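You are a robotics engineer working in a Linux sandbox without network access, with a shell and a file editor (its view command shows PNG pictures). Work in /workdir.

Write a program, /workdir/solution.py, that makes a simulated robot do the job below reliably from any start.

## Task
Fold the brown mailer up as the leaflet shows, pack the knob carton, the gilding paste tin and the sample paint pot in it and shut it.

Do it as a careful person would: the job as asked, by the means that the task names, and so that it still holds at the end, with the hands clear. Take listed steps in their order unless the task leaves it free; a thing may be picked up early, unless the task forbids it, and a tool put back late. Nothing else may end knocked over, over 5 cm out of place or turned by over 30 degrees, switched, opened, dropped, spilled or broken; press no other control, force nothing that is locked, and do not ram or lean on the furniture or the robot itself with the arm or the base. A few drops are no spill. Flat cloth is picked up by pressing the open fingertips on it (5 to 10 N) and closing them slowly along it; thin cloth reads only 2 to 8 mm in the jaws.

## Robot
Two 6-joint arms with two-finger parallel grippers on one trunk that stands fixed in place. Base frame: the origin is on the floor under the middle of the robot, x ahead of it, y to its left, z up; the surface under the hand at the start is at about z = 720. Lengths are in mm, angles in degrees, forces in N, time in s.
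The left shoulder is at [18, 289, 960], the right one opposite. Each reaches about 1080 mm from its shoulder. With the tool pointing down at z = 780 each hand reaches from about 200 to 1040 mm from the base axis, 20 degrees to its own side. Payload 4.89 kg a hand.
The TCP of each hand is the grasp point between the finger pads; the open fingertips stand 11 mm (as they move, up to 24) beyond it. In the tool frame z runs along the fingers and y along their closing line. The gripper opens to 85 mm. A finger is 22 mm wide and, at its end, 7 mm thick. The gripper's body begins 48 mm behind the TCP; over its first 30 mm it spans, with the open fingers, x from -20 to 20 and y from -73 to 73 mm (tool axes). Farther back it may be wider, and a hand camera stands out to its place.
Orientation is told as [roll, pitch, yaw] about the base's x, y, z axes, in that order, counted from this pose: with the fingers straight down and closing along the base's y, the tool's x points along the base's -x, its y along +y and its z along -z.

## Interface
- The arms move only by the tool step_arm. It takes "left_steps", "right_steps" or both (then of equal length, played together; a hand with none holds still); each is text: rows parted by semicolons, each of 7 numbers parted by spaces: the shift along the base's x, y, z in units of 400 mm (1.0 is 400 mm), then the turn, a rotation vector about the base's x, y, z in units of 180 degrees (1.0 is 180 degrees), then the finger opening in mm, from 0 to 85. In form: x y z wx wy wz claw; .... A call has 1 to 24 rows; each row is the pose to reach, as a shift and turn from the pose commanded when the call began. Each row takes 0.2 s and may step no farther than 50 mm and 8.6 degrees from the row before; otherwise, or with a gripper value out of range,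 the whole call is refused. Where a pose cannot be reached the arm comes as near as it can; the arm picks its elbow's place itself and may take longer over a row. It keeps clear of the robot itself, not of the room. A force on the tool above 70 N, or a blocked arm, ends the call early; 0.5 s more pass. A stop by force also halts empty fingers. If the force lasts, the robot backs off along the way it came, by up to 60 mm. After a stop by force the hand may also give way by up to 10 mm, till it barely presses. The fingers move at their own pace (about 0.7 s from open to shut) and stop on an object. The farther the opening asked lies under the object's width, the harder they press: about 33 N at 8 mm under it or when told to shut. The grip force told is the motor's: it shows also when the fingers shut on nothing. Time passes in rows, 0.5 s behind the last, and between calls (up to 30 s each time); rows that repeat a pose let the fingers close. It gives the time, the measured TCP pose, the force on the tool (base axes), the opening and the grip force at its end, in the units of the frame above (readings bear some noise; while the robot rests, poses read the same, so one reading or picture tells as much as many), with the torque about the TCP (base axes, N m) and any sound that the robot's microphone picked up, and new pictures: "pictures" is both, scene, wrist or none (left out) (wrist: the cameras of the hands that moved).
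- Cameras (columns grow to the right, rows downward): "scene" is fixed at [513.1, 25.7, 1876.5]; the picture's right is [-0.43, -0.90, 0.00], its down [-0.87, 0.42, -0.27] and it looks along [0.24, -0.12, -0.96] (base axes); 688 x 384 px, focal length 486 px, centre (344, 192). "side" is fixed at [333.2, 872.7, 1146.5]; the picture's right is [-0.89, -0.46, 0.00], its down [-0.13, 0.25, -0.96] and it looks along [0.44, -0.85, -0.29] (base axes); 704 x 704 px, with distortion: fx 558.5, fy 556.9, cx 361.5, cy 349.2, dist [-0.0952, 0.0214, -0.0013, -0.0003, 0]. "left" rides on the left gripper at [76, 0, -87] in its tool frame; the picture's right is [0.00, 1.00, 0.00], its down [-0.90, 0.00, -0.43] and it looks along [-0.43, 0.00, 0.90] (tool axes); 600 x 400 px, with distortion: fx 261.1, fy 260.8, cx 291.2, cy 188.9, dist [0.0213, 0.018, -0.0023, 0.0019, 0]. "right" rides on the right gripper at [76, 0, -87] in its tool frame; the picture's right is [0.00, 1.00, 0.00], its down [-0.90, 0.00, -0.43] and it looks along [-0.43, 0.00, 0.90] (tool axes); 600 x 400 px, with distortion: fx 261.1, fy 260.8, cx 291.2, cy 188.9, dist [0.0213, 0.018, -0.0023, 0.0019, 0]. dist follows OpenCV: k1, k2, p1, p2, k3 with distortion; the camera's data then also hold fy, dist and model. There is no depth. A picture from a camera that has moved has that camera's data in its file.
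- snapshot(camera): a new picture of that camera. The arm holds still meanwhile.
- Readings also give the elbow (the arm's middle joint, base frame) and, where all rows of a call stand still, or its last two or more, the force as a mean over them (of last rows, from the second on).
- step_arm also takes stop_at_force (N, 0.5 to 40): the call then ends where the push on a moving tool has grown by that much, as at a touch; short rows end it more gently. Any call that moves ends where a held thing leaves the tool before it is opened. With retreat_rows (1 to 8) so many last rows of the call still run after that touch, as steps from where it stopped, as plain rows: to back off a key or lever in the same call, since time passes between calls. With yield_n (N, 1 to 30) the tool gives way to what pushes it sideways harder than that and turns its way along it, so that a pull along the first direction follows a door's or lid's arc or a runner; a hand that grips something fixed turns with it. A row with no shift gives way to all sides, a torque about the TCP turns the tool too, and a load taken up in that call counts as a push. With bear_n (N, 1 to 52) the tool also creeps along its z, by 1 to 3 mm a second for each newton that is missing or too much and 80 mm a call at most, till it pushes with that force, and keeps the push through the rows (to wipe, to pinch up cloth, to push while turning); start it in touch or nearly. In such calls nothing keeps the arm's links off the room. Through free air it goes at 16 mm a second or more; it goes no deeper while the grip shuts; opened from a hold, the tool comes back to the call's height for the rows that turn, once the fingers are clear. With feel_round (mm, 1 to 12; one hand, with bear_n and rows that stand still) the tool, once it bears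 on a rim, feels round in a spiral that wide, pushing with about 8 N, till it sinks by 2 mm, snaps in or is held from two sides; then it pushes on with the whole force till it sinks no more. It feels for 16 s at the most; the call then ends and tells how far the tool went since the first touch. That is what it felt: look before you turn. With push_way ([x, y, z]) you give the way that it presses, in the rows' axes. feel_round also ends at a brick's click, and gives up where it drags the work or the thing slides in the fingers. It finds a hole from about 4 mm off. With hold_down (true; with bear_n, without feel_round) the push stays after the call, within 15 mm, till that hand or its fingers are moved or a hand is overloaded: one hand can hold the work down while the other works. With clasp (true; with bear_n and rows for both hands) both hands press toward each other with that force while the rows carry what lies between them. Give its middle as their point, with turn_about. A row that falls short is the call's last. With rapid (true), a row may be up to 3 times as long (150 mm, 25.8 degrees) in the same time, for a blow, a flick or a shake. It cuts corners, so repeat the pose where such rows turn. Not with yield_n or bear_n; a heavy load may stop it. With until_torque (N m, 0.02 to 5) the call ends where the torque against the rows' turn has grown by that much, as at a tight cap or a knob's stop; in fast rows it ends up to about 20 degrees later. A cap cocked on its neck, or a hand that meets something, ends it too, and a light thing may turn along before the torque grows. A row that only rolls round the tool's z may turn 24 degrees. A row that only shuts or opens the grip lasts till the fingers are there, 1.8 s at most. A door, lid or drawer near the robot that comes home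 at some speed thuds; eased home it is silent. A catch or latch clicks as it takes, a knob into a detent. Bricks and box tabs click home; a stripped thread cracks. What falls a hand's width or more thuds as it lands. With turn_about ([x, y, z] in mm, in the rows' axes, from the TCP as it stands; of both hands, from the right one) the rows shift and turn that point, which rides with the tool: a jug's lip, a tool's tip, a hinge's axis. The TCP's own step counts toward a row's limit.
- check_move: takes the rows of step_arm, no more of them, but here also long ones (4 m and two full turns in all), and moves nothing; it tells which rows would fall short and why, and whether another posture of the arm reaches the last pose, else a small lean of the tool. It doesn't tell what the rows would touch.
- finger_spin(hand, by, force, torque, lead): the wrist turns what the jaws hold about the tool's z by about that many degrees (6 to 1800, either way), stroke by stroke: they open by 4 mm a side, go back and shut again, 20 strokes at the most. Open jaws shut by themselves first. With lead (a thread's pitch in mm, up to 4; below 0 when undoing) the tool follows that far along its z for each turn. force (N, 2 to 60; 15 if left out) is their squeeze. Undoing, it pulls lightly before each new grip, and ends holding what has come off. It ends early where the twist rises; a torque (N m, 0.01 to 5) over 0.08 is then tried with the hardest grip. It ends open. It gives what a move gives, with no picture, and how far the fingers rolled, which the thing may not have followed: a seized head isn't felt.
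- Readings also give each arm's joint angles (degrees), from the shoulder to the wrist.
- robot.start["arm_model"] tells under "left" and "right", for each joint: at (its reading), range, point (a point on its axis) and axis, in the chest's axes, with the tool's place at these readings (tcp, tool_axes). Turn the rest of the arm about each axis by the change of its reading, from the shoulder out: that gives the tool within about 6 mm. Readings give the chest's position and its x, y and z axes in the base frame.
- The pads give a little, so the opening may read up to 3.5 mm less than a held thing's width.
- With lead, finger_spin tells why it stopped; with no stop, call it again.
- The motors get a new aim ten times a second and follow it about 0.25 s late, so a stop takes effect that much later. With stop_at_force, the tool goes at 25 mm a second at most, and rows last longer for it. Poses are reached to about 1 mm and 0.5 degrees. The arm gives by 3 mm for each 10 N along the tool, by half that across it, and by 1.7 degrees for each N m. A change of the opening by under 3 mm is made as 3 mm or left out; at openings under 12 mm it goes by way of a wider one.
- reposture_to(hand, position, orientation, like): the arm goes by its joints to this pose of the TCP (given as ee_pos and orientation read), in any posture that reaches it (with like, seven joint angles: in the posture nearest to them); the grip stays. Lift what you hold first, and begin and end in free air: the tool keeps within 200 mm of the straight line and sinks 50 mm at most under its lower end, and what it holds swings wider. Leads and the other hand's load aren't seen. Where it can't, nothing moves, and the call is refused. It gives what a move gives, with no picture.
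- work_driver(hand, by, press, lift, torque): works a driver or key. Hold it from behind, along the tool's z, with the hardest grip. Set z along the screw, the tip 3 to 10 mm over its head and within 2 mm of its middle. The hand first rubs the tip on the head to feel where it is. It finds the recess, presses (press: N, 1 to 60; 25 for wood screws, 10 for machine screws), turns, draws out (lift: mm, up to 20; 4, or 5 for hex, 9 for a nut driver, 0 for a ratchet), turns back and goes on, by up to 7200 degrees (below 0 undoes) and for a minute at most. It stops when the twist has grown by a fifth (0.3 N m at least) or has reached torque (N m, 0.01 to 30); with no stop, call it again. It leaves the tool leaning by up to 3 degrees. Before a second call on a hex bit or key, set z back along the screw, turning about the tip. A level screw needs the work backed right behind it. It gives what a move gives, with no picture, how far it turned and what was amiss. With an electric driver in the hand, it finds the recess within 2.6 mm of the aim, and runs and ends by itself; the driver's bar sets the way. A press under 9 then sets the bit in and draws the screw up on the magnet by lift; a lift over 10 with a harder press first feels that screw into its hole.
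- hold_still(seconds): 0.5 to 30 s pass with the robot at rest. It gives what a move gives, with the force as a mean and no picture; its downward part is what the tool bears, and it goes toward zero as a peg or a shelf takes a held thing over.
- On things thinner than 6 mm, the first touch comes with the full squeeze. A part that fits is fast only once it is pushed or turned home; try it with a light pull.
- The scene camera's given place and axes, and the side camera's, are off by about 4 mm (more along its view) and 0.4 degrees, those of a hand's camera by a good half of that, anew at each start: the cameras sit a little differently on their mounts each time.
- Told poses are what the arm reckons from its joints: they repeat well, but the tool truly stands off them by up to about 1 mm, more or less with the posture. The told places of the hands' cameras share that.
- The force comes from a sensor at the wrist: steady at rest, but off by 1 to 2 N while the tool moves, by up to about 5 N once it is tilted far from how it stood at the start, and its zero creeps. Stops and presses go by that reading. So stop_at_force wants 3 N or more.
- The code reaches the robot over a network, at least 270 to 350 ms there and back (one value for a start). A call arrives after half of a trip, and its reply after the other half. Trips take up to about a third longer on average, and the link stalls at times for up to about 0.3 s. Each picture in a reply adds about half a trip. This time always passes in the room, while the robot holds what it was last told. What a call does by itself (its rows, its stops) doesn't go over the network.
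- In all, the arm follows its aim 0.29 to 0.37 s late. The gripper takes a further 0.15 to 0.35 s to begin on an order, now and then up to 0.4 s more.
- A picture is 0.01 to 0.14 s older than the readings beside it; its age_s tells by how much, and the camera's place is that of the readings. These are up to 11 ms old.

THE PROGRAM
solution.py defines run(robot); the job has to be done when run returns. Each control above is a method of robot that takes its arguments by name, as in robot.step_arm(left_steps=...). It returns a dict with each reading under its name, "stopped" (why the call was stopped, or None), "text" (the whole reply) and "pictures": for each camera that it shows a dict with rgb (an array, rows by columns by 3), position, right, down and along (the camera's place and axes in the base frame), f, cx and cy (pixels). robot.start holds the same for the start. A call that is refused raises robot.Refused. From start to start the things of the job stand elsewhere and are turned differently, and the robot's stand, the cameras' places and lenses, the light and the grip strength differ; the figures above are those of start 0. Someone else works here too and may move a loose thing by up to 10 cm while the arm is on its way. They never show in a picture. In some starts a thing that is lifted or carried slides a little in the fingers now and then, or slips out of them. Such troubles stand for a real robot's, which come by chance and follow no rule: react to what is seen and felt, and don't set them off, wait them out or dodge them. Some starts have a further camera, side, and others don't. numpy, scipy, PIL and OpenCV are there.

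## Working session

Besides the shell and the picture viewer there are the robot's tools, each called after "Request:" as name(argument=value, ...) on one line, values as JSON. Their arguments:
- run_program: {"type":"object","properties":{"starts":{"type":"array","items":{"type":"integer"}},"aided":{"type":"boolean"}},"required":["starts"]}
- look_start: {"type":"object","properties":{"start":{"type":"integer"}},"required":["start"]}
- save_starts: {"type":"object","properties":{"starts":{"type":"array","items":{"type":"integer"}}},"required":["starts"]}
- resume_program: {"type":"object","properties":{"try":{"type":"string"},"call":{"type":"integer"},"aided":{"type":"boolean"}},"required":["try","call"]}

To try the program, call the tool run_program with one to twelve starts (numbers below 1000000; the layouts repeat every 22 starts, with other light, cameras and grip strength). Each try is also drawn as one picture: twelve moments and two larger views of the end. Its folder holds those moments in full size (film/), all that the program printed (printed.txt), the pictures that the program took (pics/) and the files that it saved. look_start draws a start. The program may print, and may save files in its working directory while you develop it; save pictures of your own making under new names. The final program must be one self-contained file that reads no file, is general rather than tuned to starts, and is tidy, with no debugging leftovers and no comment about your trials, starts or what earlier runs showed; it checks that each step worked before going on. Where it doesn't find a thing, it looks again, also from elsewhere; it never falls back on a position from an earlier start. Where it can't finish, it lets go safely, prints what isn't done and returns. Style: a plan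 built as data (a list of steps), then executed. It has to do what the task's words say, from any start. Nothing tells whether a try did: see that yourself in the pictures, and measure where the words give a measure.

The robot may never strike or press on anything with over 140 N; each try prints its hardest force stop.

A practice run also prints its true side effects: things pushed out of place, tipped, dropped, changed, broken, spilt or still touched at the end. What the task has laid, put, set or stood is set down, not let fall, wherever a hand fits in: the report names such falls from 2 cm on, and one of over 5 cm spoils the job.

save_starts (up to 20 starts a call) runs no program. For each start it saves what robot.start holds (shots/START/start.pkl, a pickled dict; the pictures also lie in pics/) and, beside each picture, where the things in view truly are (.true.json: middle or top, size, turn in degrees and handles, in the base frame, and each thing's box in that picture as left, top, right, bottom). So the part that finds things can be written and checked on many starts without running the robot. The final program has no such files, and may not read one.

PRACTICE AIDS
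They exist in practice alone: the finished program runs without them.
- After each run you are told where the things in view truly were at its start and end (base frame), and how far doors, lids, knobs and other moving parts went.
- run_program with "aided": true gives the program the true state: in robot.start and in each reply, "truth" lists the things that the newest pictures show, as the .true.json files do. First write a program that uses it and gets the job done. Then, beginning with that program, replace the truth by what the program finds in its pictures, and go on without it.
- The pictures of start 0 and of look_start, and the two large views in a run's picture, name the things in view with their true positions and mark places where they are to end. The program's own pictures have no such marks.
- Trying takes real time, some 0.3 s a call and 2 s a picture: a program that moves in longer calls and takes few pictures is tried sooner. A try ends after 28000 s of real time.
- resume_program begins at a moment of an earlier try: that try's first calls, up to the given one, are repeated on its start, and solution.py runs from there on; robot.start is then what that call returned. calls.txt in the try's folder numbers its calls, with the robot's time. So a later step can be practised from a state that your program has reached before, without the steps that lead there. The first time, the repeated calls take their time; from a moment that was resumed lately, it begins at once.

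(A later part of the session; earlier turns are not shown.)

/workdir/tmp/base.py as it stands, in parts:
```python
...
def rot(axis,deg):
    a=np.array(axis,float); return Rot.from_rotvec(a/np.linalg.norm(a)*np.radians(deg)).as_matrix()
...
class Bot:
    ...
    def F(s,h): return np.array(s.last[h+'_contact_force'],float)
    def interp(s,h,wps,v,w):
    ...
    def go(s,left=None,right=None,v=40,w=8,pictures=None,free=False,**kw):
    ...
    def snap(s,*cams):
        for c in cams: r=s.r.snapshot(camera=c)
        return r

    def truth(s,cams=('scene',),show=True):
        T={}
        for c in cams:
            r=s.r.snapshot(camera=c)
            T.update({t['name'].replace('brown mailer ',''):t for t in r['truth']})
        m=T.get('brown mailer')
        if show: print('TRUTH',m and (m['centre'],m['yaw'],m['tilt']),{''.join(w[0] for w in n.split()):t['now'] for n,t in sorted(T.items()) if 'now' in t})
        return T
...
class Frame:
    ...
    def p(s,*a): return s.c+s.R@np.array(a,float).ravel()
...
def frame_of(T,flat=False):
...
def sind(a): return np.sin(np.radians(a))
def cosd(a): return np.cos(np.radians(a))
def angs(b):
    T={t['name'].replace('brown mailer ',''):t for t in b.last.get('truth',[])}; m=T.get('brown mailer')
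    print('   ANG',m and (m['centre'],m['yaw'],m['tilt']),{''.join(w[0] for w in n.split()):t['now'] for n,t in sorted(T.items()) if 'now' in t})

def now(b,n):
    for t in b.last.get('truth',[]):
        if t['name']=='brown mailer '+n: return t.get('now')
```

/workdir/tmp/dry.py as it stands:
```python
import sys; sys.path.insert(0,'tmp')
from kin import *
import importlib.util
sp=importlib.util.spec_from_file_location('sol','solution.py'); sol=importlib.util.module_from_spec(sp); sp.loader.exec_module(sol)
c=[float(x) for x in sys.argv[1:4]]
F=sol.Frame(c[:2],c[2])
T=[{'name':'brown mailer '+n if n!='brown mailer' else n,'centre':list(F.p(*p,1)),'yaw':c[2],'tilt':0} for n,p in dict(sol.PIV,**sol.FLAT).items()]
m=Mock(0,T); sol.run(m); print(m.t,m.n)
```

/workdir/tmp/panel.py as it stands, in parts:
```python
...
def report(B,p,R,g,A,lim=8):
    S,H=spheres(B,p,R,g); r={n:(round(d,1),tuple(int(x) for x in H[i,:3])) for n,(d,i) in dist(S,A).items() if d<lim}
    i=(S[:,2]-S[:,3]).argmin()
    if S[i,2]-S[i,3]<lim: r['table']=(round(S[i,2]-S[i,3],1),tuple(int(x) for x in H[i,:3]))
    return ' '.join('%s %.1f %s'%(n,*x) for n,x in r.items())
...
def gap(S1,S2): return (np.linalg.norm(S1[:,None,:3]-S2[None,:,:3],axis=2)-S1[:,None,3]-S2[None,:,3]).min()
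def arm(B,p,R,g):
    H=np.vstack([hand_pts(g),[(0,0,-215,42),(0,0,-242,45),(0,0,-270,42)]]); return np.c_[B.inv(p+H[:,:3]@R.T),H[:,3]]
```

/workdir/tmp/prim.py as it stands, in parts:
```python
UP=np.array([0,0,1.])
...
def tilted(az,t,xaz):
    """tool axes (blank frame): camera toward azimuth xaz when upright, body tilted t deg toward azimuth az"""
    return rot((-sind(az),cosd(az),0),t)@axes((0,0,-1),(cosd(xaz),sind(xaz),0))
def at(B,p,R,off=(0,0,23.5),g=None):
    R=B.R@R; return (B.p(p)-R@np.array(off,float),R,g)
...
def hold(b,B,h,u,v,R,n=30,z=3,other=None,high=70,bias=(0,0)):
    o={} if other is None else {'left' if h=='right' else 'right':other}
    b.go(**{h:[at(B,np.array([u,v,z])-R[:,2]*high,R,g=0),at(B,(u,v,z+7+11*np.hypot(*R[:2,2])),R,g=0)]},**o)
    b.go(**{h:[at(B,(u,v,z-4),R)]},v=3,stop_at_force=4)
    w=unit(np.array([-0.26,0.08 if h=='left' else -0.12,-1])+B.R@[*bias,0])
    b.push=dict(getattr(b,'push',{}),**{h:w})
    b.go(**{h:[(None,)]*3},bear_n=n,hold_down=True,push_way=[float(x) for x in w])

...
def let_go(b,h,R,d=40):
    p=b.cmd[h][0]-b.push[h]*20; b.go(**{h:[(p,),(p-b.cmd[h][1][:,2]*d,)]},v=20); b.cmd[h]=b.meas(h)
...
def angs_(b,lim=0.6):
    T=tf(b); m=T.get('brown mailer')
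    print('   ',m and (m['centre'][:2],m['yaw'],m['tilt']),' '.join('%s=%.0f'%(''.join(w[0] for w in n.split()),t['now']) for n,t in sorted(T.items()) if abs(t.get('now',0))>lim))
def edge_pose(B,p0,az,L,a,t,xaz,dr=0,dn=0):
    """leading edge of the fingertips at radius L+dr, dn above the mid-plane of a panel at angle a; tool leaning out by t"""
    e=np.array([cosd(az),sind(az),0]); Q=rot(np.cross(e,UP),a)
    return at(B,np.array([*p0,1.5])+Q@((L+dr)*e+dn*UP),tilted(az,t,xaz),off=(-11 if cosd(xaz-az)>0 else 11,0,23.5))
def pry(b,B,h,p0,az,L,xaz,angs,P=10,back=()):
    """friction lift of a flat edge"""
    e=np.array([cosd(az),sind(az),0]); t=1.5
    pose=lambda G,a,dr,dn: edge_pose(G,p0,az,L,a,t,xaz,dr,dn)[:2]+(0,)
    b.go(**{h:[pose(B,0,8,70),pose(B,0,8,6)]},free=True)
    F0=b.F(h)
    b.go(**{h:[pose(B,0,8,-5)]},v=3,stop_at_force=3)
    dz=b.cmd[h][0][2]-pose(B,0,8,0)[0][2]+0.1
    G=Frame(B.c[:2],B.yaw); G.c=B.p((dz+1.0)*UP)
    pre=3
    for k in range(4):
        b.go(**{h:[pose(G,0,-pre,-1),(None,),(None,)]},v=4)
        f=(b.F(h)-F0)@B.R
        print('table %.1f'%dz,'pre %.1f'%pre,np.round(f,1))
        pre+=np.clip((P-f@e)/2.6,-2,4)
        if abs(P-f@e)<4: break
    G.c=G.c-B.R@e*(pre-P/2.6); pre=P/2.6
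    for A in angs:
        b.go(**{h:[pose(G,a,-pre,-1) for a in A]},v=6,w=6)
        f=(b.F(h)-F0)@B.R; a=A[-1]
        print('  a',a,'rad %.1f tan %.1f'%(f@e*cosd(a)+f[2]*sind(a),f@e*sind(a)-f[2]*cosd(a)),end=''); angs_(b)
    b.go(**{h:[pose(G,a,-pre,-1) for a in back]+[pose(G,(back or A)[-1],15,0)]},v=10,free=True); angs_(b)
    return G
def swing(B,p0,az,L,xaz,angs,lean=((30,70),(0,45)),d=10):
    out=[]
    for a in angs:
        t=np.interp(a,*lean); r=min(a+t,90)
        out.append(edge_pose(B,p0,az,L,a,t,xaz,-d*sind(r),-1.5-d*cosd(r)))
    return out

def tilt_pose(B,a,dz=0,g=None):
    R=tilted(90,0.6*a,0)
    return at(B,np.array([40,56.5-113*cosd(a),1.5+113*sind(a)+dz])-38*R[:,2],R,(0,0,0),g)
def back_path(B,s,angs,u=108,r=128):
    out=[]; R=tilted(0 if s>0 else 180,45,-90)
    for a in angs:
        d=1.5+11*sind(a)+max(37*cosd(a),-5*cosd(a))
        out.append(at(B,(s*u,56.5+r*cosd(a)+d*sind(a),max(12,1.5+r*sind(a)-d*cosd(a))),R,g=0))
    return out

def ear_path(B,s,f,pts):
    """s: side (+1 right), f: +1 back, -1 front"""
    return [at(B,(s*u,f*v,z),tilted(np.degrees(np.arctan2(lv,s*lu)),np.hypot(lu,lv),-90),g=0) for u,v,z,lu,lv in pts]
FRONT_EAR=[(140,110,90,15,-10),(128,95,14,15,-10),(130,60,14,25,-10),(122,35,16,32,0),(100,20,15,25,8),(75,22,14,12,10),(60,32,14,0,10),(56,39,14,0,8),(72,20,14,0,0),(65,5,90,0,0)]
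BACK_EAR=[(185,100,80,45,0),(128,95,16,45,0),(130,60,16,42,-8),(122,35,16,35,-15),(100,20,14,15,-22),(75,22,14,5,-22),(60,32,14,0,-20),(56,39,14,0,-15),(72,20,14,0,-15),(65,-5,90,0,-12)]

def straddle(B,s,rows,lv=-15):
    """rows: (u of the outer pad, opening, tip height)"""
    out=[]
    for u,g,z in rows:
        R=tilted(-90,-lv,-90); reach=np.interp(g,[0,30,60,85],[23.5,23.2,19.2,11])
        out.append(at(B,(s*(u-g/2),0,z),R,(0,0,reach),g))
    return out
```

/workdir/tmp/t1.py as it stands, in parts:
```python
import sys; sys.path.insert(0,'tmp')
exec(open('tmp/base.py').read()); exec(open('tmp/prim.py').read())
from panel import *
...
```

```bash
cd /workdir; python3 - <<'E'
s=open('tmp/prim.py').read()
a=s.index('def straddle')
s=s[:a]+'''def reach(g): return np.interp(g,[0,15,30,45,60,70,85],[23.5,23.8,23.1,21.4,18.6,16.1,11])
def straddle(B,s,rows,lv=15):
    """rows: (u and height of the inner fingertip's pad edge, opening, outward lean)"""
    out=[]
    for u,z,g,t in rows:
        R=rot((1,0,0),lv)@tilted(0,s*t,-90)
        out.append(at(B,(s*u,0,z),R,(0,s*g/2*(-1 if R[0,1]>0 else 1),reach(g)),g))
    return out
def ear_hold_pose(B,s,w,pre,lean,up=0):
    r=61.5-pre; a=w-50; v=56.5-r*sind(a); z=1.5+r*cosd(a)+up
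    g=min(85,2*(56.5-61.5*sind(a)-7)); R=tilted(-90,lean,0 if s>0 else 180)
    dv=-np.tan(np.radians(lean))*0; sh=v*sind(lean)/max(np.tan(np.radians(a)),0.3)
    return at(B,(s*93,-sh,z),R,(0,0,reach(g)),g)
HAND={1:'right',-1:'left'}
def sweep_ears(b,B,s):
    h=HAND[s]
    for f,pts in((1,BACK_EAR),(-1,FRONT_EAR)):
        P=ear_path(B,s,f,pts)
        b.go(**{h:P[:2]},free=True); b.go(**{h:P[2:8]},v=14); print(b.F(h),end=''); angs_(b); b.go(**{h:P[8:]},v=25,free=True)
        if f>0: b.go(**{h:[at(B,(s*128,-60,100),tilted(0,0,-90))]})
    angs_(b)
def raise_flap(b,B,s):
    h=HAND[s]; az=0 if s>0 else 180
    pry(b,B,h,(s*154.6,0),az,58.9,az,[[5,10,15,20,25,30,35,40,45,50]],P=14)
    p0=(s*93.3,0); k=dict(lean=((10,50),(0,40)),d=20)
    b.go(**{h:[edge_pose(B,p0,az,120,0,0,az,8,3)]+swing(B,p0,az,118,az,[3,8,15,25],**k)+swing(B,p0,az,112,az,[40,55,70,85,98,98],**k)},v=14); print(b.F(h),end=''); angs_(b)
    b.go(**{h:swing(B,p0,az,112,az,[80,65,50],**k)+[at(B,(s*230,0,130),tilted(az,20,az))]},v=25,free=True); angs_(b)
'''
open('tmp/prim.py','w').write(s)
E
cat > tmp/p5.py <<'E'
def run(robot):
    b=Bot(robot)
    B=Frame((539.1,0.4),-90.35)
    hold(b,B,'left',-30,30,tilted(160,25,-90),n=45,bias=(0,-0.2))
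    pry(b,B,'right',(25,-56.5),-90,57.5,-90,[[5,10,15,20,25,30,35,40,45]],P=18)
    b.go(right=[edge_pose(B,(25,-56.5),-90,57.5,0,0,-90,12,4)]+swing(B,(25,-56.5),-90,57.5,-90,[15,25,40,55,70,85,100,115,133,133]),v=12); angs_(b)
    b.go(right=swing(B,(25,-56.5),-90,57.5,-90,[110,90,70,60])+[at(B,(40,-110,110),tilted(0,0,-90))],v=25,free=True)
    let_go(b,'left',None,50)
    hold(b,B,'left',-55,90,tilted(140,30,180),n=25,other=[tilt_pose(B,0,60,85)])
    b.go(right=[tilt_pose(B,0,0,85)],free=True)
    b.go(right=[tilt_pose(B,0,0,0)])
    b.go(right=[tilt_pose(B,a) for a in (10,20,30,40,50,60,70,70,55,40)],v=15); angs_(b)
    let_go(b,'left',None,150)
    b.go(right=[tilt_pose(B,a) for a in (30,20,10,0)],left=[at(B,(-220,0,150),tilted(180,40,-90))],v=15); angs_(b)
    hold(b,B,'left',-130,0,tilted(180,40,-90),n=25)
    b.go(right=[(None,None,60)]); b.go(right=[(b.cmd['right'][0]+[0,0,70],)],free=True); angs_(b)
    R=tilted(0,45,-90)
    b.go(right=[at(B,(200,130,130),R,g=0),at(B,(155,180,14),R)]+back_path(B,1,[15,25,35,45,60,75,90,105,120,130,139,139]),v=25); print(b.F('right'),end=''); angs_(b)
    b.go(right=back_path(B,1,[120,100,80,60])+[at(B,(200,130,110),R)],v=30,free=True); angs_(b)
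    sweep_ears(b,B,1)
    hold(b,B,'right',135,0,tilted(0,35,-90),n=25,high=110)
    let_go(b,'left',None,100)
    sweep_ears(b,B,-1)
    b.go(left=[at(B,(-222,0,120),tilted(0,0,180))])
    let_go(b,'right',None,100)
    B=frame_of(b.truth(show=False)); angs_(b)
    hold(b,B,'right',20,0,tilted(0,5,-90),n=38,bias=(-0.15,0),high=100)
    raise_flap(b,B,-1)
    let_go(b,'right',None,100)
    b.snap('scene'); angs_(b)
E
cat tmp/base.py tmp/prim.py tmp/p5.py > solution.py;  python3 tmp/dry.py 539 0 -90 | grep '!!!' | grep -v low
```

```text
(no output)
```

Request:
resume_program(try="019_start0", call=25, aided=true)

```text
start 0: the program ran to its end; ended at 210 s after 63 calls; force stops 0; side effects: none; picture: runs/027_start0/film.png
truly, at the start (base frame, mm): brown mailer middle [739.0, -103.0, 721.0], turned -107.0 degrees; knob carton middle [803.0, -414.0, 743.0], turned 97.0 degrees; brown mailer inside top [743.0, -104.0, 723.0], turned -107.0 degrees; gilding paste tin middle [719.0, -425.0, 739.0], turned 97.0 degrees; sample paint pot middle [635.0, -436.0, 745.0], turned 97.0 degrees; brown mailer left front ear middle [693.0, 32.0, 721.0], turned to -0.0 degrees (shut 90.0, open 0.0); brown mailer left wall top middle [785.0, 45.0, 721.0], turned to 0.0 degrees (shut 90.0, open 0.0); brown mailer left inner wall middle [795.0, 75.0, 721.0], turned to 0.0 degrees (shut 90.0, open 0.0); brown mailer left outer wall middle [776.0, 14.0, 721.0], turned to -0.0 degrees (shut 90.0, open 0.0); brown mailer front wall middle [658.0, -78.0, 721.0], turned to 0.0 degrees (shut 90.0, open 0.0); brown mailer right inner wall middle [683.0, -281.0, 721.0], turned to 0.0 degrees (shut 90.0, open 0.0); brown mailer left back ear middle [854.0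, -19.0, 721.0], turned to 0.0 degrees (shut 90.0, open 0.0); order board middle [719.0, -425.0, 724.0], turned 97.0 degrees; brown mailer right wall top middle [692.0, -251.0, 721.0], turned to 0.0 degrees (shut 90.0, open 0.0); brown mailer right front ear middle [624.0, -187.0, 721.0], turned to -0.0 degrees (shut 90.0, open 0.0); brown mailer right outer wall middle [702.0, -220.0, 721.0], turned to -0.0 degrees (shut 90.0, open 0.0)
truly, at the end (base frame, mm): brown mailer middle [537.0, 1.0, 722.0], turned -90.0 degrees; knob carton middle [803.0, -414.0, 743.0], turned 97.0 degrees; brown mailer inside top [541.0, 1.0, 723.0], turned -90.0 degrees; gilding paste tin middle [719.0, -425.0, 739.0], turned 97.0 degrees; sample paint pot middle [635.0, -436.0, 745.0], turned 97.0 degrees; brown mailer left inner wall middle [538.0, 159.0, 787.0], turned to 19.1 degrees (shut 90.0, open 0.0); brown mailer left wall top middle [538.0, 142.0, 761.0], turned to 1.4 degrees (shut 90.0, open 0.0); brown mailer back wall middle [623.0, 1.0, 722.0], turned to -0.0 degrees (shut 90.0, open 0.0); brown mailer right outer wall middle [537.0, -121.0, 722.0], turned to 0.0 degrees (shut 90.0, open 0.0); brown mailer front wall middle [452.0, 2.0, 722.0], turned to 0.0 degrees (shut 90.0, open 0.0); brown mailer right back ear middle [621.0, -114.0, 722.0], turned to 0.0 degrees (shut 90.0, open 0.0); brown mailer right front ear middle [453.0, -113.0, 722.0], turned to 0.0 degrees (shut 90.0, open 0.0); brown mailer right wall top middle [537.0, -154.0, 722.0], turned to 0.6 degrees (shut 90.0, open 0.0); brown mailer left outer wall middle [538.0, 117.0, 740.0], turned to 39.3 degrees (shut 90.0, open 0.0); brown mailer right inner wall middle [537.0, -185.0, 722.0], turned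 to 0.0 degrees (shut 90.0, open 0.0); brown mailer left back ear middle [622.0, 116.0, 722.0], turned to 0.1 degrees (shut 90.0, open 0.0)
truly, parts that move: brown mailer left front ear turns from 90 (shut) to 0 (open) degrees: -0 at the start, -0 to -0 on the way, 0 at the end; brown mailer left wall top turns from 90 (shut) to 0 (open) degrees: 0 at the start, -0.3 to 9.5 on the way, 1.4 at the end; brown mailer left inner wall turns from 90 (shut) to 0 (open) degrees: 0 at the start, 0 to 41.9 on the way, 19.1 at the end; brown mailer left outer wall turns from 90 (shut) to 0 (open) degrees: -0 at the start, -0 to 82.6 on the way, 39.3 at the end; brown mailer front wall turns from 90 (shut) to 0 (open) degrees: 0 at the start, 0 to 0.1 on the way, 0 at the end; brown mailer right inner wall turns from 90 (shut) to 0 (open) degrees: 0 at the start, 0 to 0 on the way, 0 at the end; brown mailer left back ear turns from 90 (shut) to 0 (open) degrees: 0 at the start, 0 to 0.1 on the way, 0.1 at the end; brown mailer right wall top turns from 90 (shut) to 0 (open) degrees: 0 at the start, 0 to 0.6 on the way, 0.6 at the end
table -0.7 pre 3.0 [-0.5 -9.2  1.4]
table -0.7 pre 6.4 [  0.8 -21.5   3.9]
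  a 45 rad -0.2 tan -0.2    ([539.0, 0.0], -90.0, 0) 
    ([539.0, 0.0], -90.0, 0) 
    ([539.0, 0.0], -90.0, 0) 
    ([538.0, 1.0], -90.0, 0) 
    ([538.0, 1.0], -90.0, 0) 
    ([538.0, 1.0], -90.0, 0) 
[-1.9  1.2 -2.2]    ([538.0, 1.0], -90.0, 0) 
    ([538.0, 1.0], -90.0, 0) 
[-0.4 -0.7  0. ]    ([538.0, 1.0], -90.0, 0) 
[-0.9  0.4 -0.2]    ([538.0, 2.0], -90.0, 0) 
    ([538.0, 2.0], -90.0, 0) 
[-1.3  0.3  0.1]    ([538.0, 2.0], -90.0, 0) 
[ 0.6 -0.5  0.5]    ([538.0, 2.0], -90.0, 0) 
    ([538.0, 2.0], -90.0, 0) 
frame [538.    1.3] -90.0
    ([538.0, 1.0], -90.0, 0) 
table -0.6 pre 3.0 [-7.9 -1.5 -0.5]
table -0.6 pre 5.3 [-14.8  -2.2  -0.5]
  a 50 rad 12.1 tan 2.1    ([538.0, 1.0], -90.0, 0) liw=42 lwt=9
    ([538.0, 1.0], -90.0, 0) liw=16
[-0.6  0.   0.4]    ([538.0, 2.0], -90.0, 0) liw=34 low=83 lwt=10
    ([538.0, 2.0], -90.0, 0) liw=19 low=40 lwt=1
    ([537.0, 1.0], -90.0, 0) liw=19 low=39 lwt=1
```

```bash
cd /workdir; for r in 024 025 027; do sed -n '4,9p' runs/${r}_start0/log.txt | cut -c1-130; echo; done
```

```text
t59.3/20 r [404.9, -23.2, 751.1] [0.2, -1.5, -0.3] err [-0.4  0.6  0.4] F [-0.5, 0.3, 0.1] w 0.0 26.8  
t61.1/24 r [404.6, -23.9, 743.8] [0.2, -1.4, -0.3] err [-0.7 -0.1  4.1] F [-0.6, 0.1, -0.3] w 0.0 26.6 stopped in row 4 (right han
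t63.2/31 r [412.9, -23.8, 743.9] [0.0, -1.1, -0.2] err [-3.4  0.1  0. ] F [-11.7, 1.8, 1.4] w 0.0 23.2  
t64.8/37 r [413.1, -23.8, 744.0] [-0.1, -0.8, -0.2] err [-5.9  0.1  0.1] F [-18.2, 1.1, 3.5] w 0.0 23.0  
t66.2/43 r [413.2, -23.9, 744.0] [-0.1, -0.8, -0.2] err [-5.9 -0.   0.1] F [-18.0, 0.4, 3.6] w 0.0 23.2  
t68.1/50 r [415.6, -24.2, 759.7] [-0.1, -0.5, -0.2] err [-6.2 -0.3 -1.6] F [-20.0, 0.1, -0.4] w 0.0 22.6  

t59.3/21 r [404.9, -23.1, 751.1] [-0.1, -1.7, -0.3] err [-0.4  0.7  0.4] F [-0.5, 0.3, 0.1] w 0.0 26.9  
t61.1/26 r [404.8, -23.9, 743.8] [0.2, -1.3, -0.3] err [-0.5 -0.1  4.1] F [-0.8, -0.2, -0.3] w 0.0 26.3 stopped in row 4 (right ha
t63.2/33 r [412.7, -24.1, 743.7] [-0.1, -1.0, -0.2] err [-3.6 -0.2 -0.2] F [-12.1, 1.8, 1.5] w 0.0 22.5  
t64.8/39 r [412.9, -24.1, 743.8] [-0.1, -0.6, -0.2] err [-5.9 -0.2 -0.1] F [-18.7, 0.9, 3.4] w 0.0 22.6  
t67.6/48 r [427.6, -24.5, 782.2] [-0.2, -0.9, -0.2] err [-5.2 -0.5  2.2] F [-17.4, -1.3, 9.5] w 0.0 23.1  
t69.2/53 r [418.2, -24.2, 796.0] [-0.1, -1.7, -0.3] err [ 0.2 -0.3 -0.2] F [0.2, 0.7, -1.1] w 0.0 26.2  

t59.3/20 r [404.7, -22.9, 751.2] [-0.1, -1.7, -0.3] err [-0.6  0.9  0.5] F [-0.5, 0.3, 0.1] w 0.0 26.3  
t61.1/25 r [405.3, -23.9, 743.9] [0.2, -1.3, -0.3] err [-0.  -0.1  4.2] F [-1.0, 0.4, -0.2] w 0.0 26.6 stopped in row 4 (right han
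t63.1/31 r [412.6, -24.5, 743.9] [-0.1, -1.1, -0.2] err [-3.7 -0.6 -0.1] F [-9.7, 0.9, 1.5] w 0.0 22.7  
t64.8/37 r [413.0, -24.5, 744.1] [-0.2, -0.4, -0.2] err [-6.7 -0.6  0.1] F [-22.0, -0.4, 4.0] w 0.0 23.2  
t67.6/46 r [432.3, -24.6, 779.6] [-0.1, -1.7, -0.3] err [-0.2 -0.7 -0.5] F [-0.2, 0.3, 0.1] w 0.0 26.5  
t69.2/49 r [417.5, -24.2, 796.0] [-0.1, -1.7, -0.3] err [-0.2 -0.3 -0.3] F [0.1, 0.2, -1.3] w 0.0 27.5  
```

```bash
cd /workdir; cp tmp/p5.py tmp/p6.py; cat > tmp/p5.py <<'E'
def run(robot):
    b=Bot(robot)
    B=Frame((539.1,0.4),-90.35)
    hold(b,B,'left',-30,30,tilted(160,25,-90),n=50,bias=(0,-0.2))
    h='right'; az=xaz=-90; L=57.5; e=np.array([0,-1,0.])
    for t,pre,v in((1.5,6.4,6),(3.5,6.4,6),(0,6.4,6),(1.5,4.5,6),(3.5,4.5,6),(1.5,6.4,1.5)):
        res=[]
        for k in range(8):
            p0=(25+3*k,-56.5)
            pose=lambda G,a,dr,dn: edge_pose(G,p0,az,L,a,t,xaz,dr,dn)[:2]+(0,)
            if k==0:
                b.go(right=[pose(B,0,8,8)],free=True); F0=b.F(h)
                b.go(right=[pose(B,0,8,-5)],v=3,stop_at_force=3)
                dz=b.cmd[h][0][2]-pose(B,0,8,0)[0][2]+0.1
                G=Frame(B.c[:2],B.yaw); G.c=B.p((dz+1.0)*UP)
            b.go(right=[pose(G,0,4,-1),pose(G,0,-pre,-1),(None,),(None,)],v=5); f=(b.F(h)-F0)@B.R
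            b.go(right=[pose(G,a,-pre,-1) for a in (5,10)],v=v); f2=(b.F(h)-F0)@B.R
            res.append('%.0f/%.0f/%.1f'%(f@e,f2@e,now(b,'front wall')))
            b.go(right=[pose(G,10,6,-1),pose(G,0,6,-1)],v=12)
        print(t,pre,v,'dz %.1f'%dz,' '.join(res),end=''); angs_(b)
E
cat tmp/base.py tmp/prim.py tmp/p5.py > solution.py
```

```text
(no output)
```

Request:
resume_program(try="019_start0", call=25, aided=true)

```text
start 0: the program ran to its end; ended at 340 s after 159 calls; force stops 0; side effects: order box is still touched; picture: runs/028_start0/film.png
truly, at the start (base frame, mm): brown mailer middle [739.0, -103.0, 721.0], turned -107.0 degrees; knob carton middle [803.0, -414.0, 743.0], turned 97.0 degrees; brown mailer inside top [743.0, -104.0, 723.0], turned -107.0 degrees; gilding paste tin middle [719.0, -425.0, 739.0], turned 97.0 degrees; sample paint pot middle [635.0, -436.0, 745.0], turned 97.0 degrees; brown mailer left front ear middle [693.0, 32.0, 721.0], turned to -0.0 degrees (shut 90.0, open 0.0); brown mailer left wall top middle [785.0, 45.0, 721.0], turned to 0.0 degrees (shut 90.0, open 0.0); brown mailer left inner wall middle [795.0, 75.0, 721.0], turned to 0.0 degrees (shut 90.0, open 0.0); brown mailer left outer wall middle [776.0, 14.0, 721.0], turned to -0.0 degrees (shut 90.0, open 0.0); brown mailer front wall middle [658.0, -78.0, 721.0], turned to 0.0 degrees (shut 90.0, open 0.0); brown mailer right inner wall middle [683.0, -281.0, 721.0], turned to 0.0 degrees (shut 90.0, open 0.0); brown mailer left back ear middle [854.0, -19.0, 721.0], turned to 0.0 degrees (shut 90.0, open 0.0); order board middle [719.0, -425.0, 724.0], turned 97.0 degrees; brown mailer right wall top middle [692.0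, -251.0, 721.0], turned to 0.0 degrees (shut 90.0, open 0.0); brown mailer right front ear middle [624.0, -187.0, 721.0], turned to -0.0 degrees (shut 90.0, open 0.0); brown mailer right outer wall middle [702.0, -220.0, 721.0], turned to -0.0 degrees (shut 90.0, open 0.0)
truly, at the end (base frame, mm): brown mailer middle [541.0, -1.0, 721.0], turned -87.0 degrees; knob carton middle [803.0, -414.0, 743.0], turned 97.0 degrees; brown mailer inside top [545.0, -1.0, 723.0], turned -87.0 degrees; gilding paste tin middle [719.0, -425.0, 739.0], turned 97.0 degrees; sample paint pot middle [635.0, -436.0, 745.0], turned 97.0 degrees; brown mailer front wall middle [456.0, -6.0, 722.0], turned to 0.4 degrees (shut 90.0, open 0.0); brown mailer back wall middle [626.0, 3.0, 722.0], turned to 0.0 degrees (shut 90.0, open 0.0); brown mailer left outer wall middle [535.0, 121.0, 722.0], turned to 0.0 degrees (shut 90.0, open 0.0); brown mailer left back ear middle [619.0, 118.0, 722.0], turned to 0.1 degrees (shut 90.0, open 0.0); brown mailer right front ear middle [462.0, -120.0, 722.0], turned to 0.0 degrees (shut 90.0, open 0.0); brown mailer left wall top middle [533.0, 153.0, 722.0], turned to -0.0 degrees (shut 90.0, open 0.0); brown mailer left front ear middle [451.0, 109.0, 722.0], turned to 0.0 degrees (shut 90.0, open 0.0); brown mailer lid middle [710.0, 7.0, 722.0], turned to -0.0 degrees (shut 90.0, open 0.0); brown mailer left inner wall middle [531.0, 185.0, 722.0], turned to 0.0 degrees (shut 90.0, open 0.0); brown mailer left lid wing middle [706.0, 110.0, 722.0], turned to 0.0 degrees (shut 90.0, open 0.0); brown mailer right outer wall middle [547.0, -124.0, 722.0], turned to 0.1 degrees (shut 90.0, open 0.0)
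truly, parts that move: brown mailer left front ear turns from 90 (shut) to 0 (open) degrees: -0 at the start, -0 to -0 on the way, 0 at the end; brown mailer left wall top turns from 90 (shut) to 0 (open) degrees: 0 at the start, 0 to 0 on the way, -0 at the end; brown mailer left inner wall turns from 90 (shut) to 0 (open) degrees: 0 at the start, 0 to 0 on the way, 0 at the end; brown mailer left outer wall turns from 90 (shut) to 0 (open) degrees: -0 at the start, -0 to 0.1 on the way, 0 at the end; brown mailer front wall turns from 90 (shut) to 0 (open) degrees: 0 at the start, 0 to 7.9 on the way, 0.4 at the end; brown mailer right inner wall turns from 90 (shut) to 0 (open) degrees: 0 at the start, 0 to 0 on the way, 0 at the end; brown mailer left back ear turns from 90 (shut) to 0 (open) degrees: 0 at the start, 0 to 0.1 on the way, 0.1 at the end; brown mailer right wall top turns from 90 (shut) to 0 (open) degrees: 0 at the start, 0 to 0 on the way, -0 at the end
1.5 6.4 6 dz -0.6 21/19/6.4 21/20/7.1 17/18/6.6 19/17/6.7 20/17/6.6 18/17/7.0 18/16/7.0 17/15/6.7    ([540.0, 0.0], -89.0, 0) 
3.5 6.4 6 dz -0.1 19/18/6.7 19/17/6.6 19/12/7.0 14/14/7.8 15/13/7.4 13/11/7.1 12/11/7.1 13/11/7.2    ([541.0, 0.0], -88.0, 0) 
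0 6.4 6 dz -1.2 13/12/6.9 14/13/7.6 14/12/7.6 14/14/7.2 12/13/7.2 14/12/7.3 14/12/6.8 13/11/7.2    ([541.0, -1.0], -88.0, 0) 
1.5 4.5 6 dz -0.8 7/1/0.6 7/-0/0.8 5/1/0.8 6/0/0.9 6/1/0.8 5/1/0.8 5/1/1.0 5/1/0.9    ([541.0, -1.0], -88.0, 0) fw=1
3.5 4.5 6 dz -0.1 7/-0/0.5 8/0/0.4 7/0/0.4 8/5/5.8 6/-0/0.8 5/-1/0.7 6/-1/0.8 4/-0/0.6    ([541.0, -1.0], -88.0, 0) 
1.5 6.4 1.5 dz -0.7 15/13/7.9 11/11/7.8 11/9/7.5 13/10/7.5 12/10/7.2 11/11/7.6 9/10/6.7 9/7/7.1    ([541.0, -1.0], -87.0, 0)
```

```bash
cd /workdir; python3 - <<'E'
s=open('tmp/prim.py').read()
a=s.index('def pry('); b=s.index('def swing(')
s=s[:a]+'''def pry(b,B,h,p0,az,L,xaz,angs,P=10):
    """friction lift of a flat edge"""
    e=np.array([cosd(az),sind(az),0]); t=2
    pose=lambda G,a,dr,dn: edge_pose(G,p0,az,L,a,t,xaz,dr,dn)[:2]+(0,)
    for attempt in range(4):
        b.go(**{h:[pose(B,0,8,70),pose(B,0,8,6)]},free=True)
        F0=b.F(h)
        b.go(**{h:[pose(B,0,8,-5)]},v=3,stop_at_force=3)
        dz=b.cmd[h][0][2]-pose(B,0,8,0)[0][2]+0.1
        G=Frame(B.c[:2],B.yaw); G.c=B.p((dz+1.0)*UP)
        pre=P/3.5
        for k in range(4):
            b.go(**{h:[pose(G,0,-pre,-1),(None,),(None,)]},v=4)
            f=(b.F(h)-F0)@B.R
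            print('table %.1f'%dz,'pre %.1f'%pre,np.round(f,1))
            if abs(P-f@e)<3.5: break
            pre+=np.clip((P-f@e)/3,-3,4)
        G.c=G.c-B.R@e*(pre-P/3); pre=P/3
        b.go(**{h:[pose(G,a,-pre,-1) for a in angs]},v=4,w=6)
        f=(b.F(h)-F0)@B.R; a=angs[-1]; rad=f@e*cosd(a)+f[2]*sind(a)
        print('  a',a,'rad %.1f tan %.1f'%(rad,f@e*sind(a)-f[2]*cosd(a)),end=''); angs_(b)
        b.go(**{h:[pose(G,a,15,0)]},v=10,free=True)
        if rad>4: return G
    raise RuntimeError('pry')
'''+s[b:]
s=s.replace("[[5,10,15,20,25,30,35,40,45,50]]","range(5,51,5)")
open('tmp/prim.py','w').write(s)
s=open('tmp/p6.py').read()
s=s.replace("[[5,10,15,20,25,30,35,40,45]]","range(5,46,5)").replace("-30,30,tilted(160,25,-90),n=45","0,30,tilted(160,30,-90),n=45")
open('tmp/p5.py','w').write(s)
E
cat tmp/base.py tmp/prim.py tmp/p5.py | sed 's/if rad>4/if 1/' > solution.py;  python3 tmp/dry.py 539 0 -90 | grep '!!!' | grep -v low; cat tmp/base.py tmp/prim.py tmp/p5.py > solution.py
```

```text
(no output)
```

Request:
resume_program(try="019_start0", call=25, aided=true)

```text
start 0: the program ran to its end; ended at 214 s after 61 calls; force stops 0; side effects: none; picture: runs/029_start0/film.png
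truly, at the start (base frame, mm): brown mailer middle [739.0, -103.0, 721.0], turned -107.0 degrees; knob carton middle [803.0, -414.0, 743.0], turned 97.0 degrees; brown mailer inside top [743.0, -104.0, 723.0], turned -107.0 degrees; gilding paste tin middle [719.0, -425.0, 739.0], turned 97.0 degrees; sample paint pot middle [635.0, -436.0, 745.0], turned 97.0 degrees; brown mailer left front ear middle [693.0, 32.0, 721.0], turned to -0.0 degrees (shut 90.0, open 0.0); brown mailer left wall top middle [785.0, 45.0, 721.0], turned to 0.0 degrees (shut 90.0, open 0.0); brown mailer left inner wall middle [795.0, 75.0, 721.0], turned to 0.0 degrees (shut 90.0, open 0.0); brown mailer left outer wall middle [776.0, 14.0, 721.0], turned to -0.0 degrees (shut 90.0, open 0.0); brown mailer front wall middle [658.0, -78.0, 721.0], turned to 0.0 degrees (shut 90.0, open 0.0); brown mailer right inner wall middle [683.0, -281.0, 721.0], turned to 0.0 degrees (shut 90.0, open 0.0); brown mailer left back ear middle [854.0, -19.0, 721.0], turned to 0.0 degrees (shut 90.0, open 0.0); order board middle [719.0, -425.0, 724.0], turned 97.0 degrees; brown mailer right wall top middle [692.0, -251.0, 721.0], turned to 0.0 degrees (shut 90.0, open 0.0); brown mailer right front ear middle [624.0, -187.0, 721.0], turned to -0.0 degrees (shut 90.0, open 0.0); brown mailer right outer wall middle [702.0, -220.0, 721.0], turned to -0.0 degrees (shut 90.0, open 0.0)
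truly, at the end (base frame, mm): brown mailer middle [542.0, 3.0, 721.0], turned -90.0 degrees; knob carton middle [803.0, -414.0, 743.0], turned 97.0 degrees; brown mailer inside top [546.0, 3.0, 723.0], turned -90.0 degrees; gilding paste tin middle [719.0, -425.0, 739.0], turned 97.0 degrees; sample paint pot middle [635.0, -436.0, 745.0], turned 97.0 degrees; brown mailer left inner wall middle [540.0, 160.0, 788.0], turned to 18.9 degrees (shut 90.0, open 0.0); brown mailer right front ear middle [497.0, -88.0, 757.0], turned to 87.0 degrees (shut 90.0, open 0.0); brown mailer right back ear middle [593.0, -89.0, 758.0], turned to 84.5 degrees (shut 90.0, open 0.0); brown mailer lid middle [657.0, 4.0, 818.0], turned to 0.9 degrees (shut 90.0, open 0.0); brown mailer front wall middle [473.0, 3.0, 748.0], turned to 65.3 degrees (shut 90.0, open 0.0); brown mailer back wall middle [614.0, 4.0, 746.0], turned to 58.1 degrees (shut 90.0, open 0.0); brown mailer right lid wing middle [658.0, -99.0, 819.0], turned to 1.4 degrees (shut 90.0, open 0.0); brown mailer left wall top middle [541.0, 144.0, 761.0], turned to 1.4 degrees (shut 90.0, open 0.0); brown mailer right outer wall middle [543.0, -119.0, 722.0], turned to 0.0 degrees (shut 90.0, open 0.0); brown mailer left front ear middle [496.0, 94.0, 757.0], turned to 87.4 degrees (shut 90.0, open 0.0); brown mailer left back ear middle [591.0, 96.0, 758.0], turned to 84.0 degrees (shut 90.0, open 0.0)
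truly, parts that move: brown mailer left front ear turns from 90 (shut) to 0 (open) degrees: -0 at the start, -0 to 168.2 on the way, 87.4 at the end; brown mailer left wall top turns from 90 (shut) to 0 (open) degrees: 0 at the start, -0.5 to 9.8 on the way, 1.4 at the end; brown mailer left inner wall turns from 90 (shut) to 0 (open) degrees: 0 at the start, 0 to 41.7 on the way, 18.9 at the end; brown mailer left outer wall turns from 90 (shut) to 0 (open) degrees: -0 at the start, -0 to 83.2 on the way, 39.9 at the end; brown mailer front wall turns from 90 (shut) to 0 (open) degrees: 0 at the start, 0 to 132 on the way, 65.3 at the end; brown mailer right inner wall turns from 90 (shut) to 0 (open) degrees: 0 at the start, 0 to 0 on the way, -0 at the end; brown mailer left back ear turns from 90 (shut) to 0 (open) degrees: 0 at the start, -1.4 to 161.3 on the way, 84 at the end; brown mailer right wall top turns from 90 (shut) to 0 (open) degrees: 0 at the start, 0 to 0.6 on the way, 0.6 at the end
table -0.6 pre 5.1 [  0.2 -17.3   3.8]
  a 45 rad 20.3 tan 6.1    ([539.0, 0.0], -90.0, 0) fw=43
    ([539.0, 0.0], -90.0, 0) fw=132
    ([552.0, 2.0], -90.0, 40) bw=40 fw=74 low=2
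    ([540.0, 2.0], -90.0, 0) bw=26 fw=90 low=1
    ([540.0, 2.0], -90.0, 0) bw=25 fw=71
[-0.8  2.2 -2.3]    ([542.0, 3.0], -89.0, 0) lbe=-1 lwt=1 rlw=7
    ([542.0, 3.0], -89.0, 0) bw=64 fw=71 lbe=-1 lwt=1 rlw=2
[-1.2 -1.4 -0.4]    ([542.0, 3.0], -89.0, 0) bw=58 fw=71 lbe=-1 lwt=1 rbe=157
[-0.2  0.7 -0.2]    ([542.0, 3.0], -89.0, 0) bw=58 fw=66 lbe=-1 lwt=1 rbe=84 rfe=168
    ([542.0, 3.0], -89.0, 0) bw=58 fw=65 lbe=-1 lwt=1 rbe=84 rfe=87 rlw=1
[-1.5  0.5  0. ]    ([542.0, 3.0], -89.0, 0) bw=58 fw=65 lbe=161 lwt=1 rbe=84 rfe=87
[ 1.8 -0.1 -0.2]    ([542.0, 3.0], -89.0, 0) bw=58 fw=66 lbe=84 lfe=168 lwt=1 rbe=84 rfe=87
    ([542.0, 3.0], -89.0, 0) bw=58 fw=65 lbe=84 lfe=88 rbe=84 rfe=87
frame [542.    3.3] -89.39
    ([542.0, 3.0], -89.0, 0) lbe=84 lwt=1 rbe=84 rfe=87 rlw=1
table -0.5 pre 4.0 [-14.7  -0.8  -0.6]
  a 50 rad 10.7 tan 1.9    ([542.0, 3.0], -90.0, 0) bw=58 fw=65 lbe=84 lfe=87 liw=42 lwt=10 rbe=84 rfe=87
[ 0.1 -0.6  0.3]    ([542.0, 3.0], -90.0, 0) bw=58 fw=65 lbe=86 lfe=87 liw=34 low=83 lwt=10 rbe=84 rfe=87
    ([542.0, 3.0], -90.0, 0) bw=58 fw=65 lbe=84 lfe=87 liw=19 low=40 l=1 rbe=84 rfe=87
    ([542.0, 3.0], -90.0, 0) bw=58 fw=65 lbe=84 lfe=87 liw=19 lwt=1 l=1 rbe=84 rfe=87 rlw=1
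```

```bash
cd /workdir; sed -i 's/return at(B,(s\*93,-sh,z)/return at(B,(s*93,sh,z)/' tmp/prim.py; cat > tmp/t1.py <<'E'
import sys; sys.path.insert(0,'tmp')
exec(open('tmp/base.py').read()); exec(open('tmp/prim.py').read())
from panel import *
B=Frame((535,0),-90)
for w in(56,62,70,78,85,92):
    p,R,g=ear_hold_pose(B,1,w,0,np.interp(w,[72,88],[0,10])); W=min(w,91)
    print(w,round(g),report(B,p,R,g,dict(fw=W,bw=W,rbe=87,rfe=87),12))
H=arm(B,p,R,g)
rows=[(170,130,50,15),(170,72,50,15),(100,76,50,15),(70,76,50,15),(50,66,50,15),(48,55,50,8),(52,42,46,0),(62,30,36,0),(78,26,20,0),(90,26,0,0)]
st=[(40,19),(40,19),(85,35),(90,65),(90,92),(90,110),(90,125),(90,150),(90,170),(90,180)]
for r,(o,m),(p,R,g) in zip(rows,st,straddle(B,-1,rows)):
    print(r,round(gap(H,arm(B,p,R,g))),report(B,p,R,g,dict(fw=90,bw=90,lbe=90,lfe=90,low=o,lwt=max(0,m-90),liw=min(m,90)),6))
E
python3 tmp/t1.py
```

```text
56 85 rfe -1.0 (0, 46, 8) rbe -1.0 (0, -46, 8)
62 73 rfe -0.9 (0, 40, 12) rbe -0.9 (0, -40, 12)
70 57 rfe -0.6 (0, 31, 16) rbe -0.6 (0, -31, 16)
78 41 rfe -0.9 (0, 24, 19) rbe 0.3 (0, -24, 19)
85 28 l 11.8 (-8, -59, -72) rfe -0.7 (0, 17, 20) rbe 0.8 (0, -17, 20) rlw 11.5 (-8, -59, -72)
92 17 l 2.1 (-8, -57, -68) rfe -0.5 (0, 11, 21) rbe 0.5 (0, -11, 21) rlw 1.5 (-8, -57, -68)
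(170, 130, 50, 15) 169 
(170, 72, 50, 15) 171 liw -4.4 (5, -33, 10)
(100, 76, 50, 15) 101 liw -0.9 (7, -28, 18)
(70, 76, 50, 15) 71 liw -3.5 (0, -28, 18)
(50, 66, 50, 15) 51 low 4.0 (-7, 28, 18) lwt 4.5 (-7, 28, 18) liw -2.4 (7, -28, 18)
(48, 55, 50, 8) 40 low 3.0 (7, 28, 18) lwt 4.5 (-7, 28, 13) liw 1.4 (7, -28, 18)
(52, 42, 46, 0) 38 low 3.2 (0, 26, 3) lwt 3.5 (-7, 26, 3) liw 0.0 (7, -26, 18)
(62, 30, 36, 0) 51 low 3.2 (-7, 21, -5) lwt 4.0 (0, 21, -10) liw 3.8 (7, -21, 20)
(78, 26, 20, 0) 64 low 3.2 (0, 13, -9) lwt 4.6 (-7, 13, -9) liw 1.0 (7, -13, 21)
(90, 26, 0, 0) 67 lfe -1.5 (7, 3, 21) lbe -1.5 (-7, 3, 21) low -3.5 (-7, 3, 21) lwt -3.4 (-7, -3, -9) liw -3.5 (-7, -3, 21)
```

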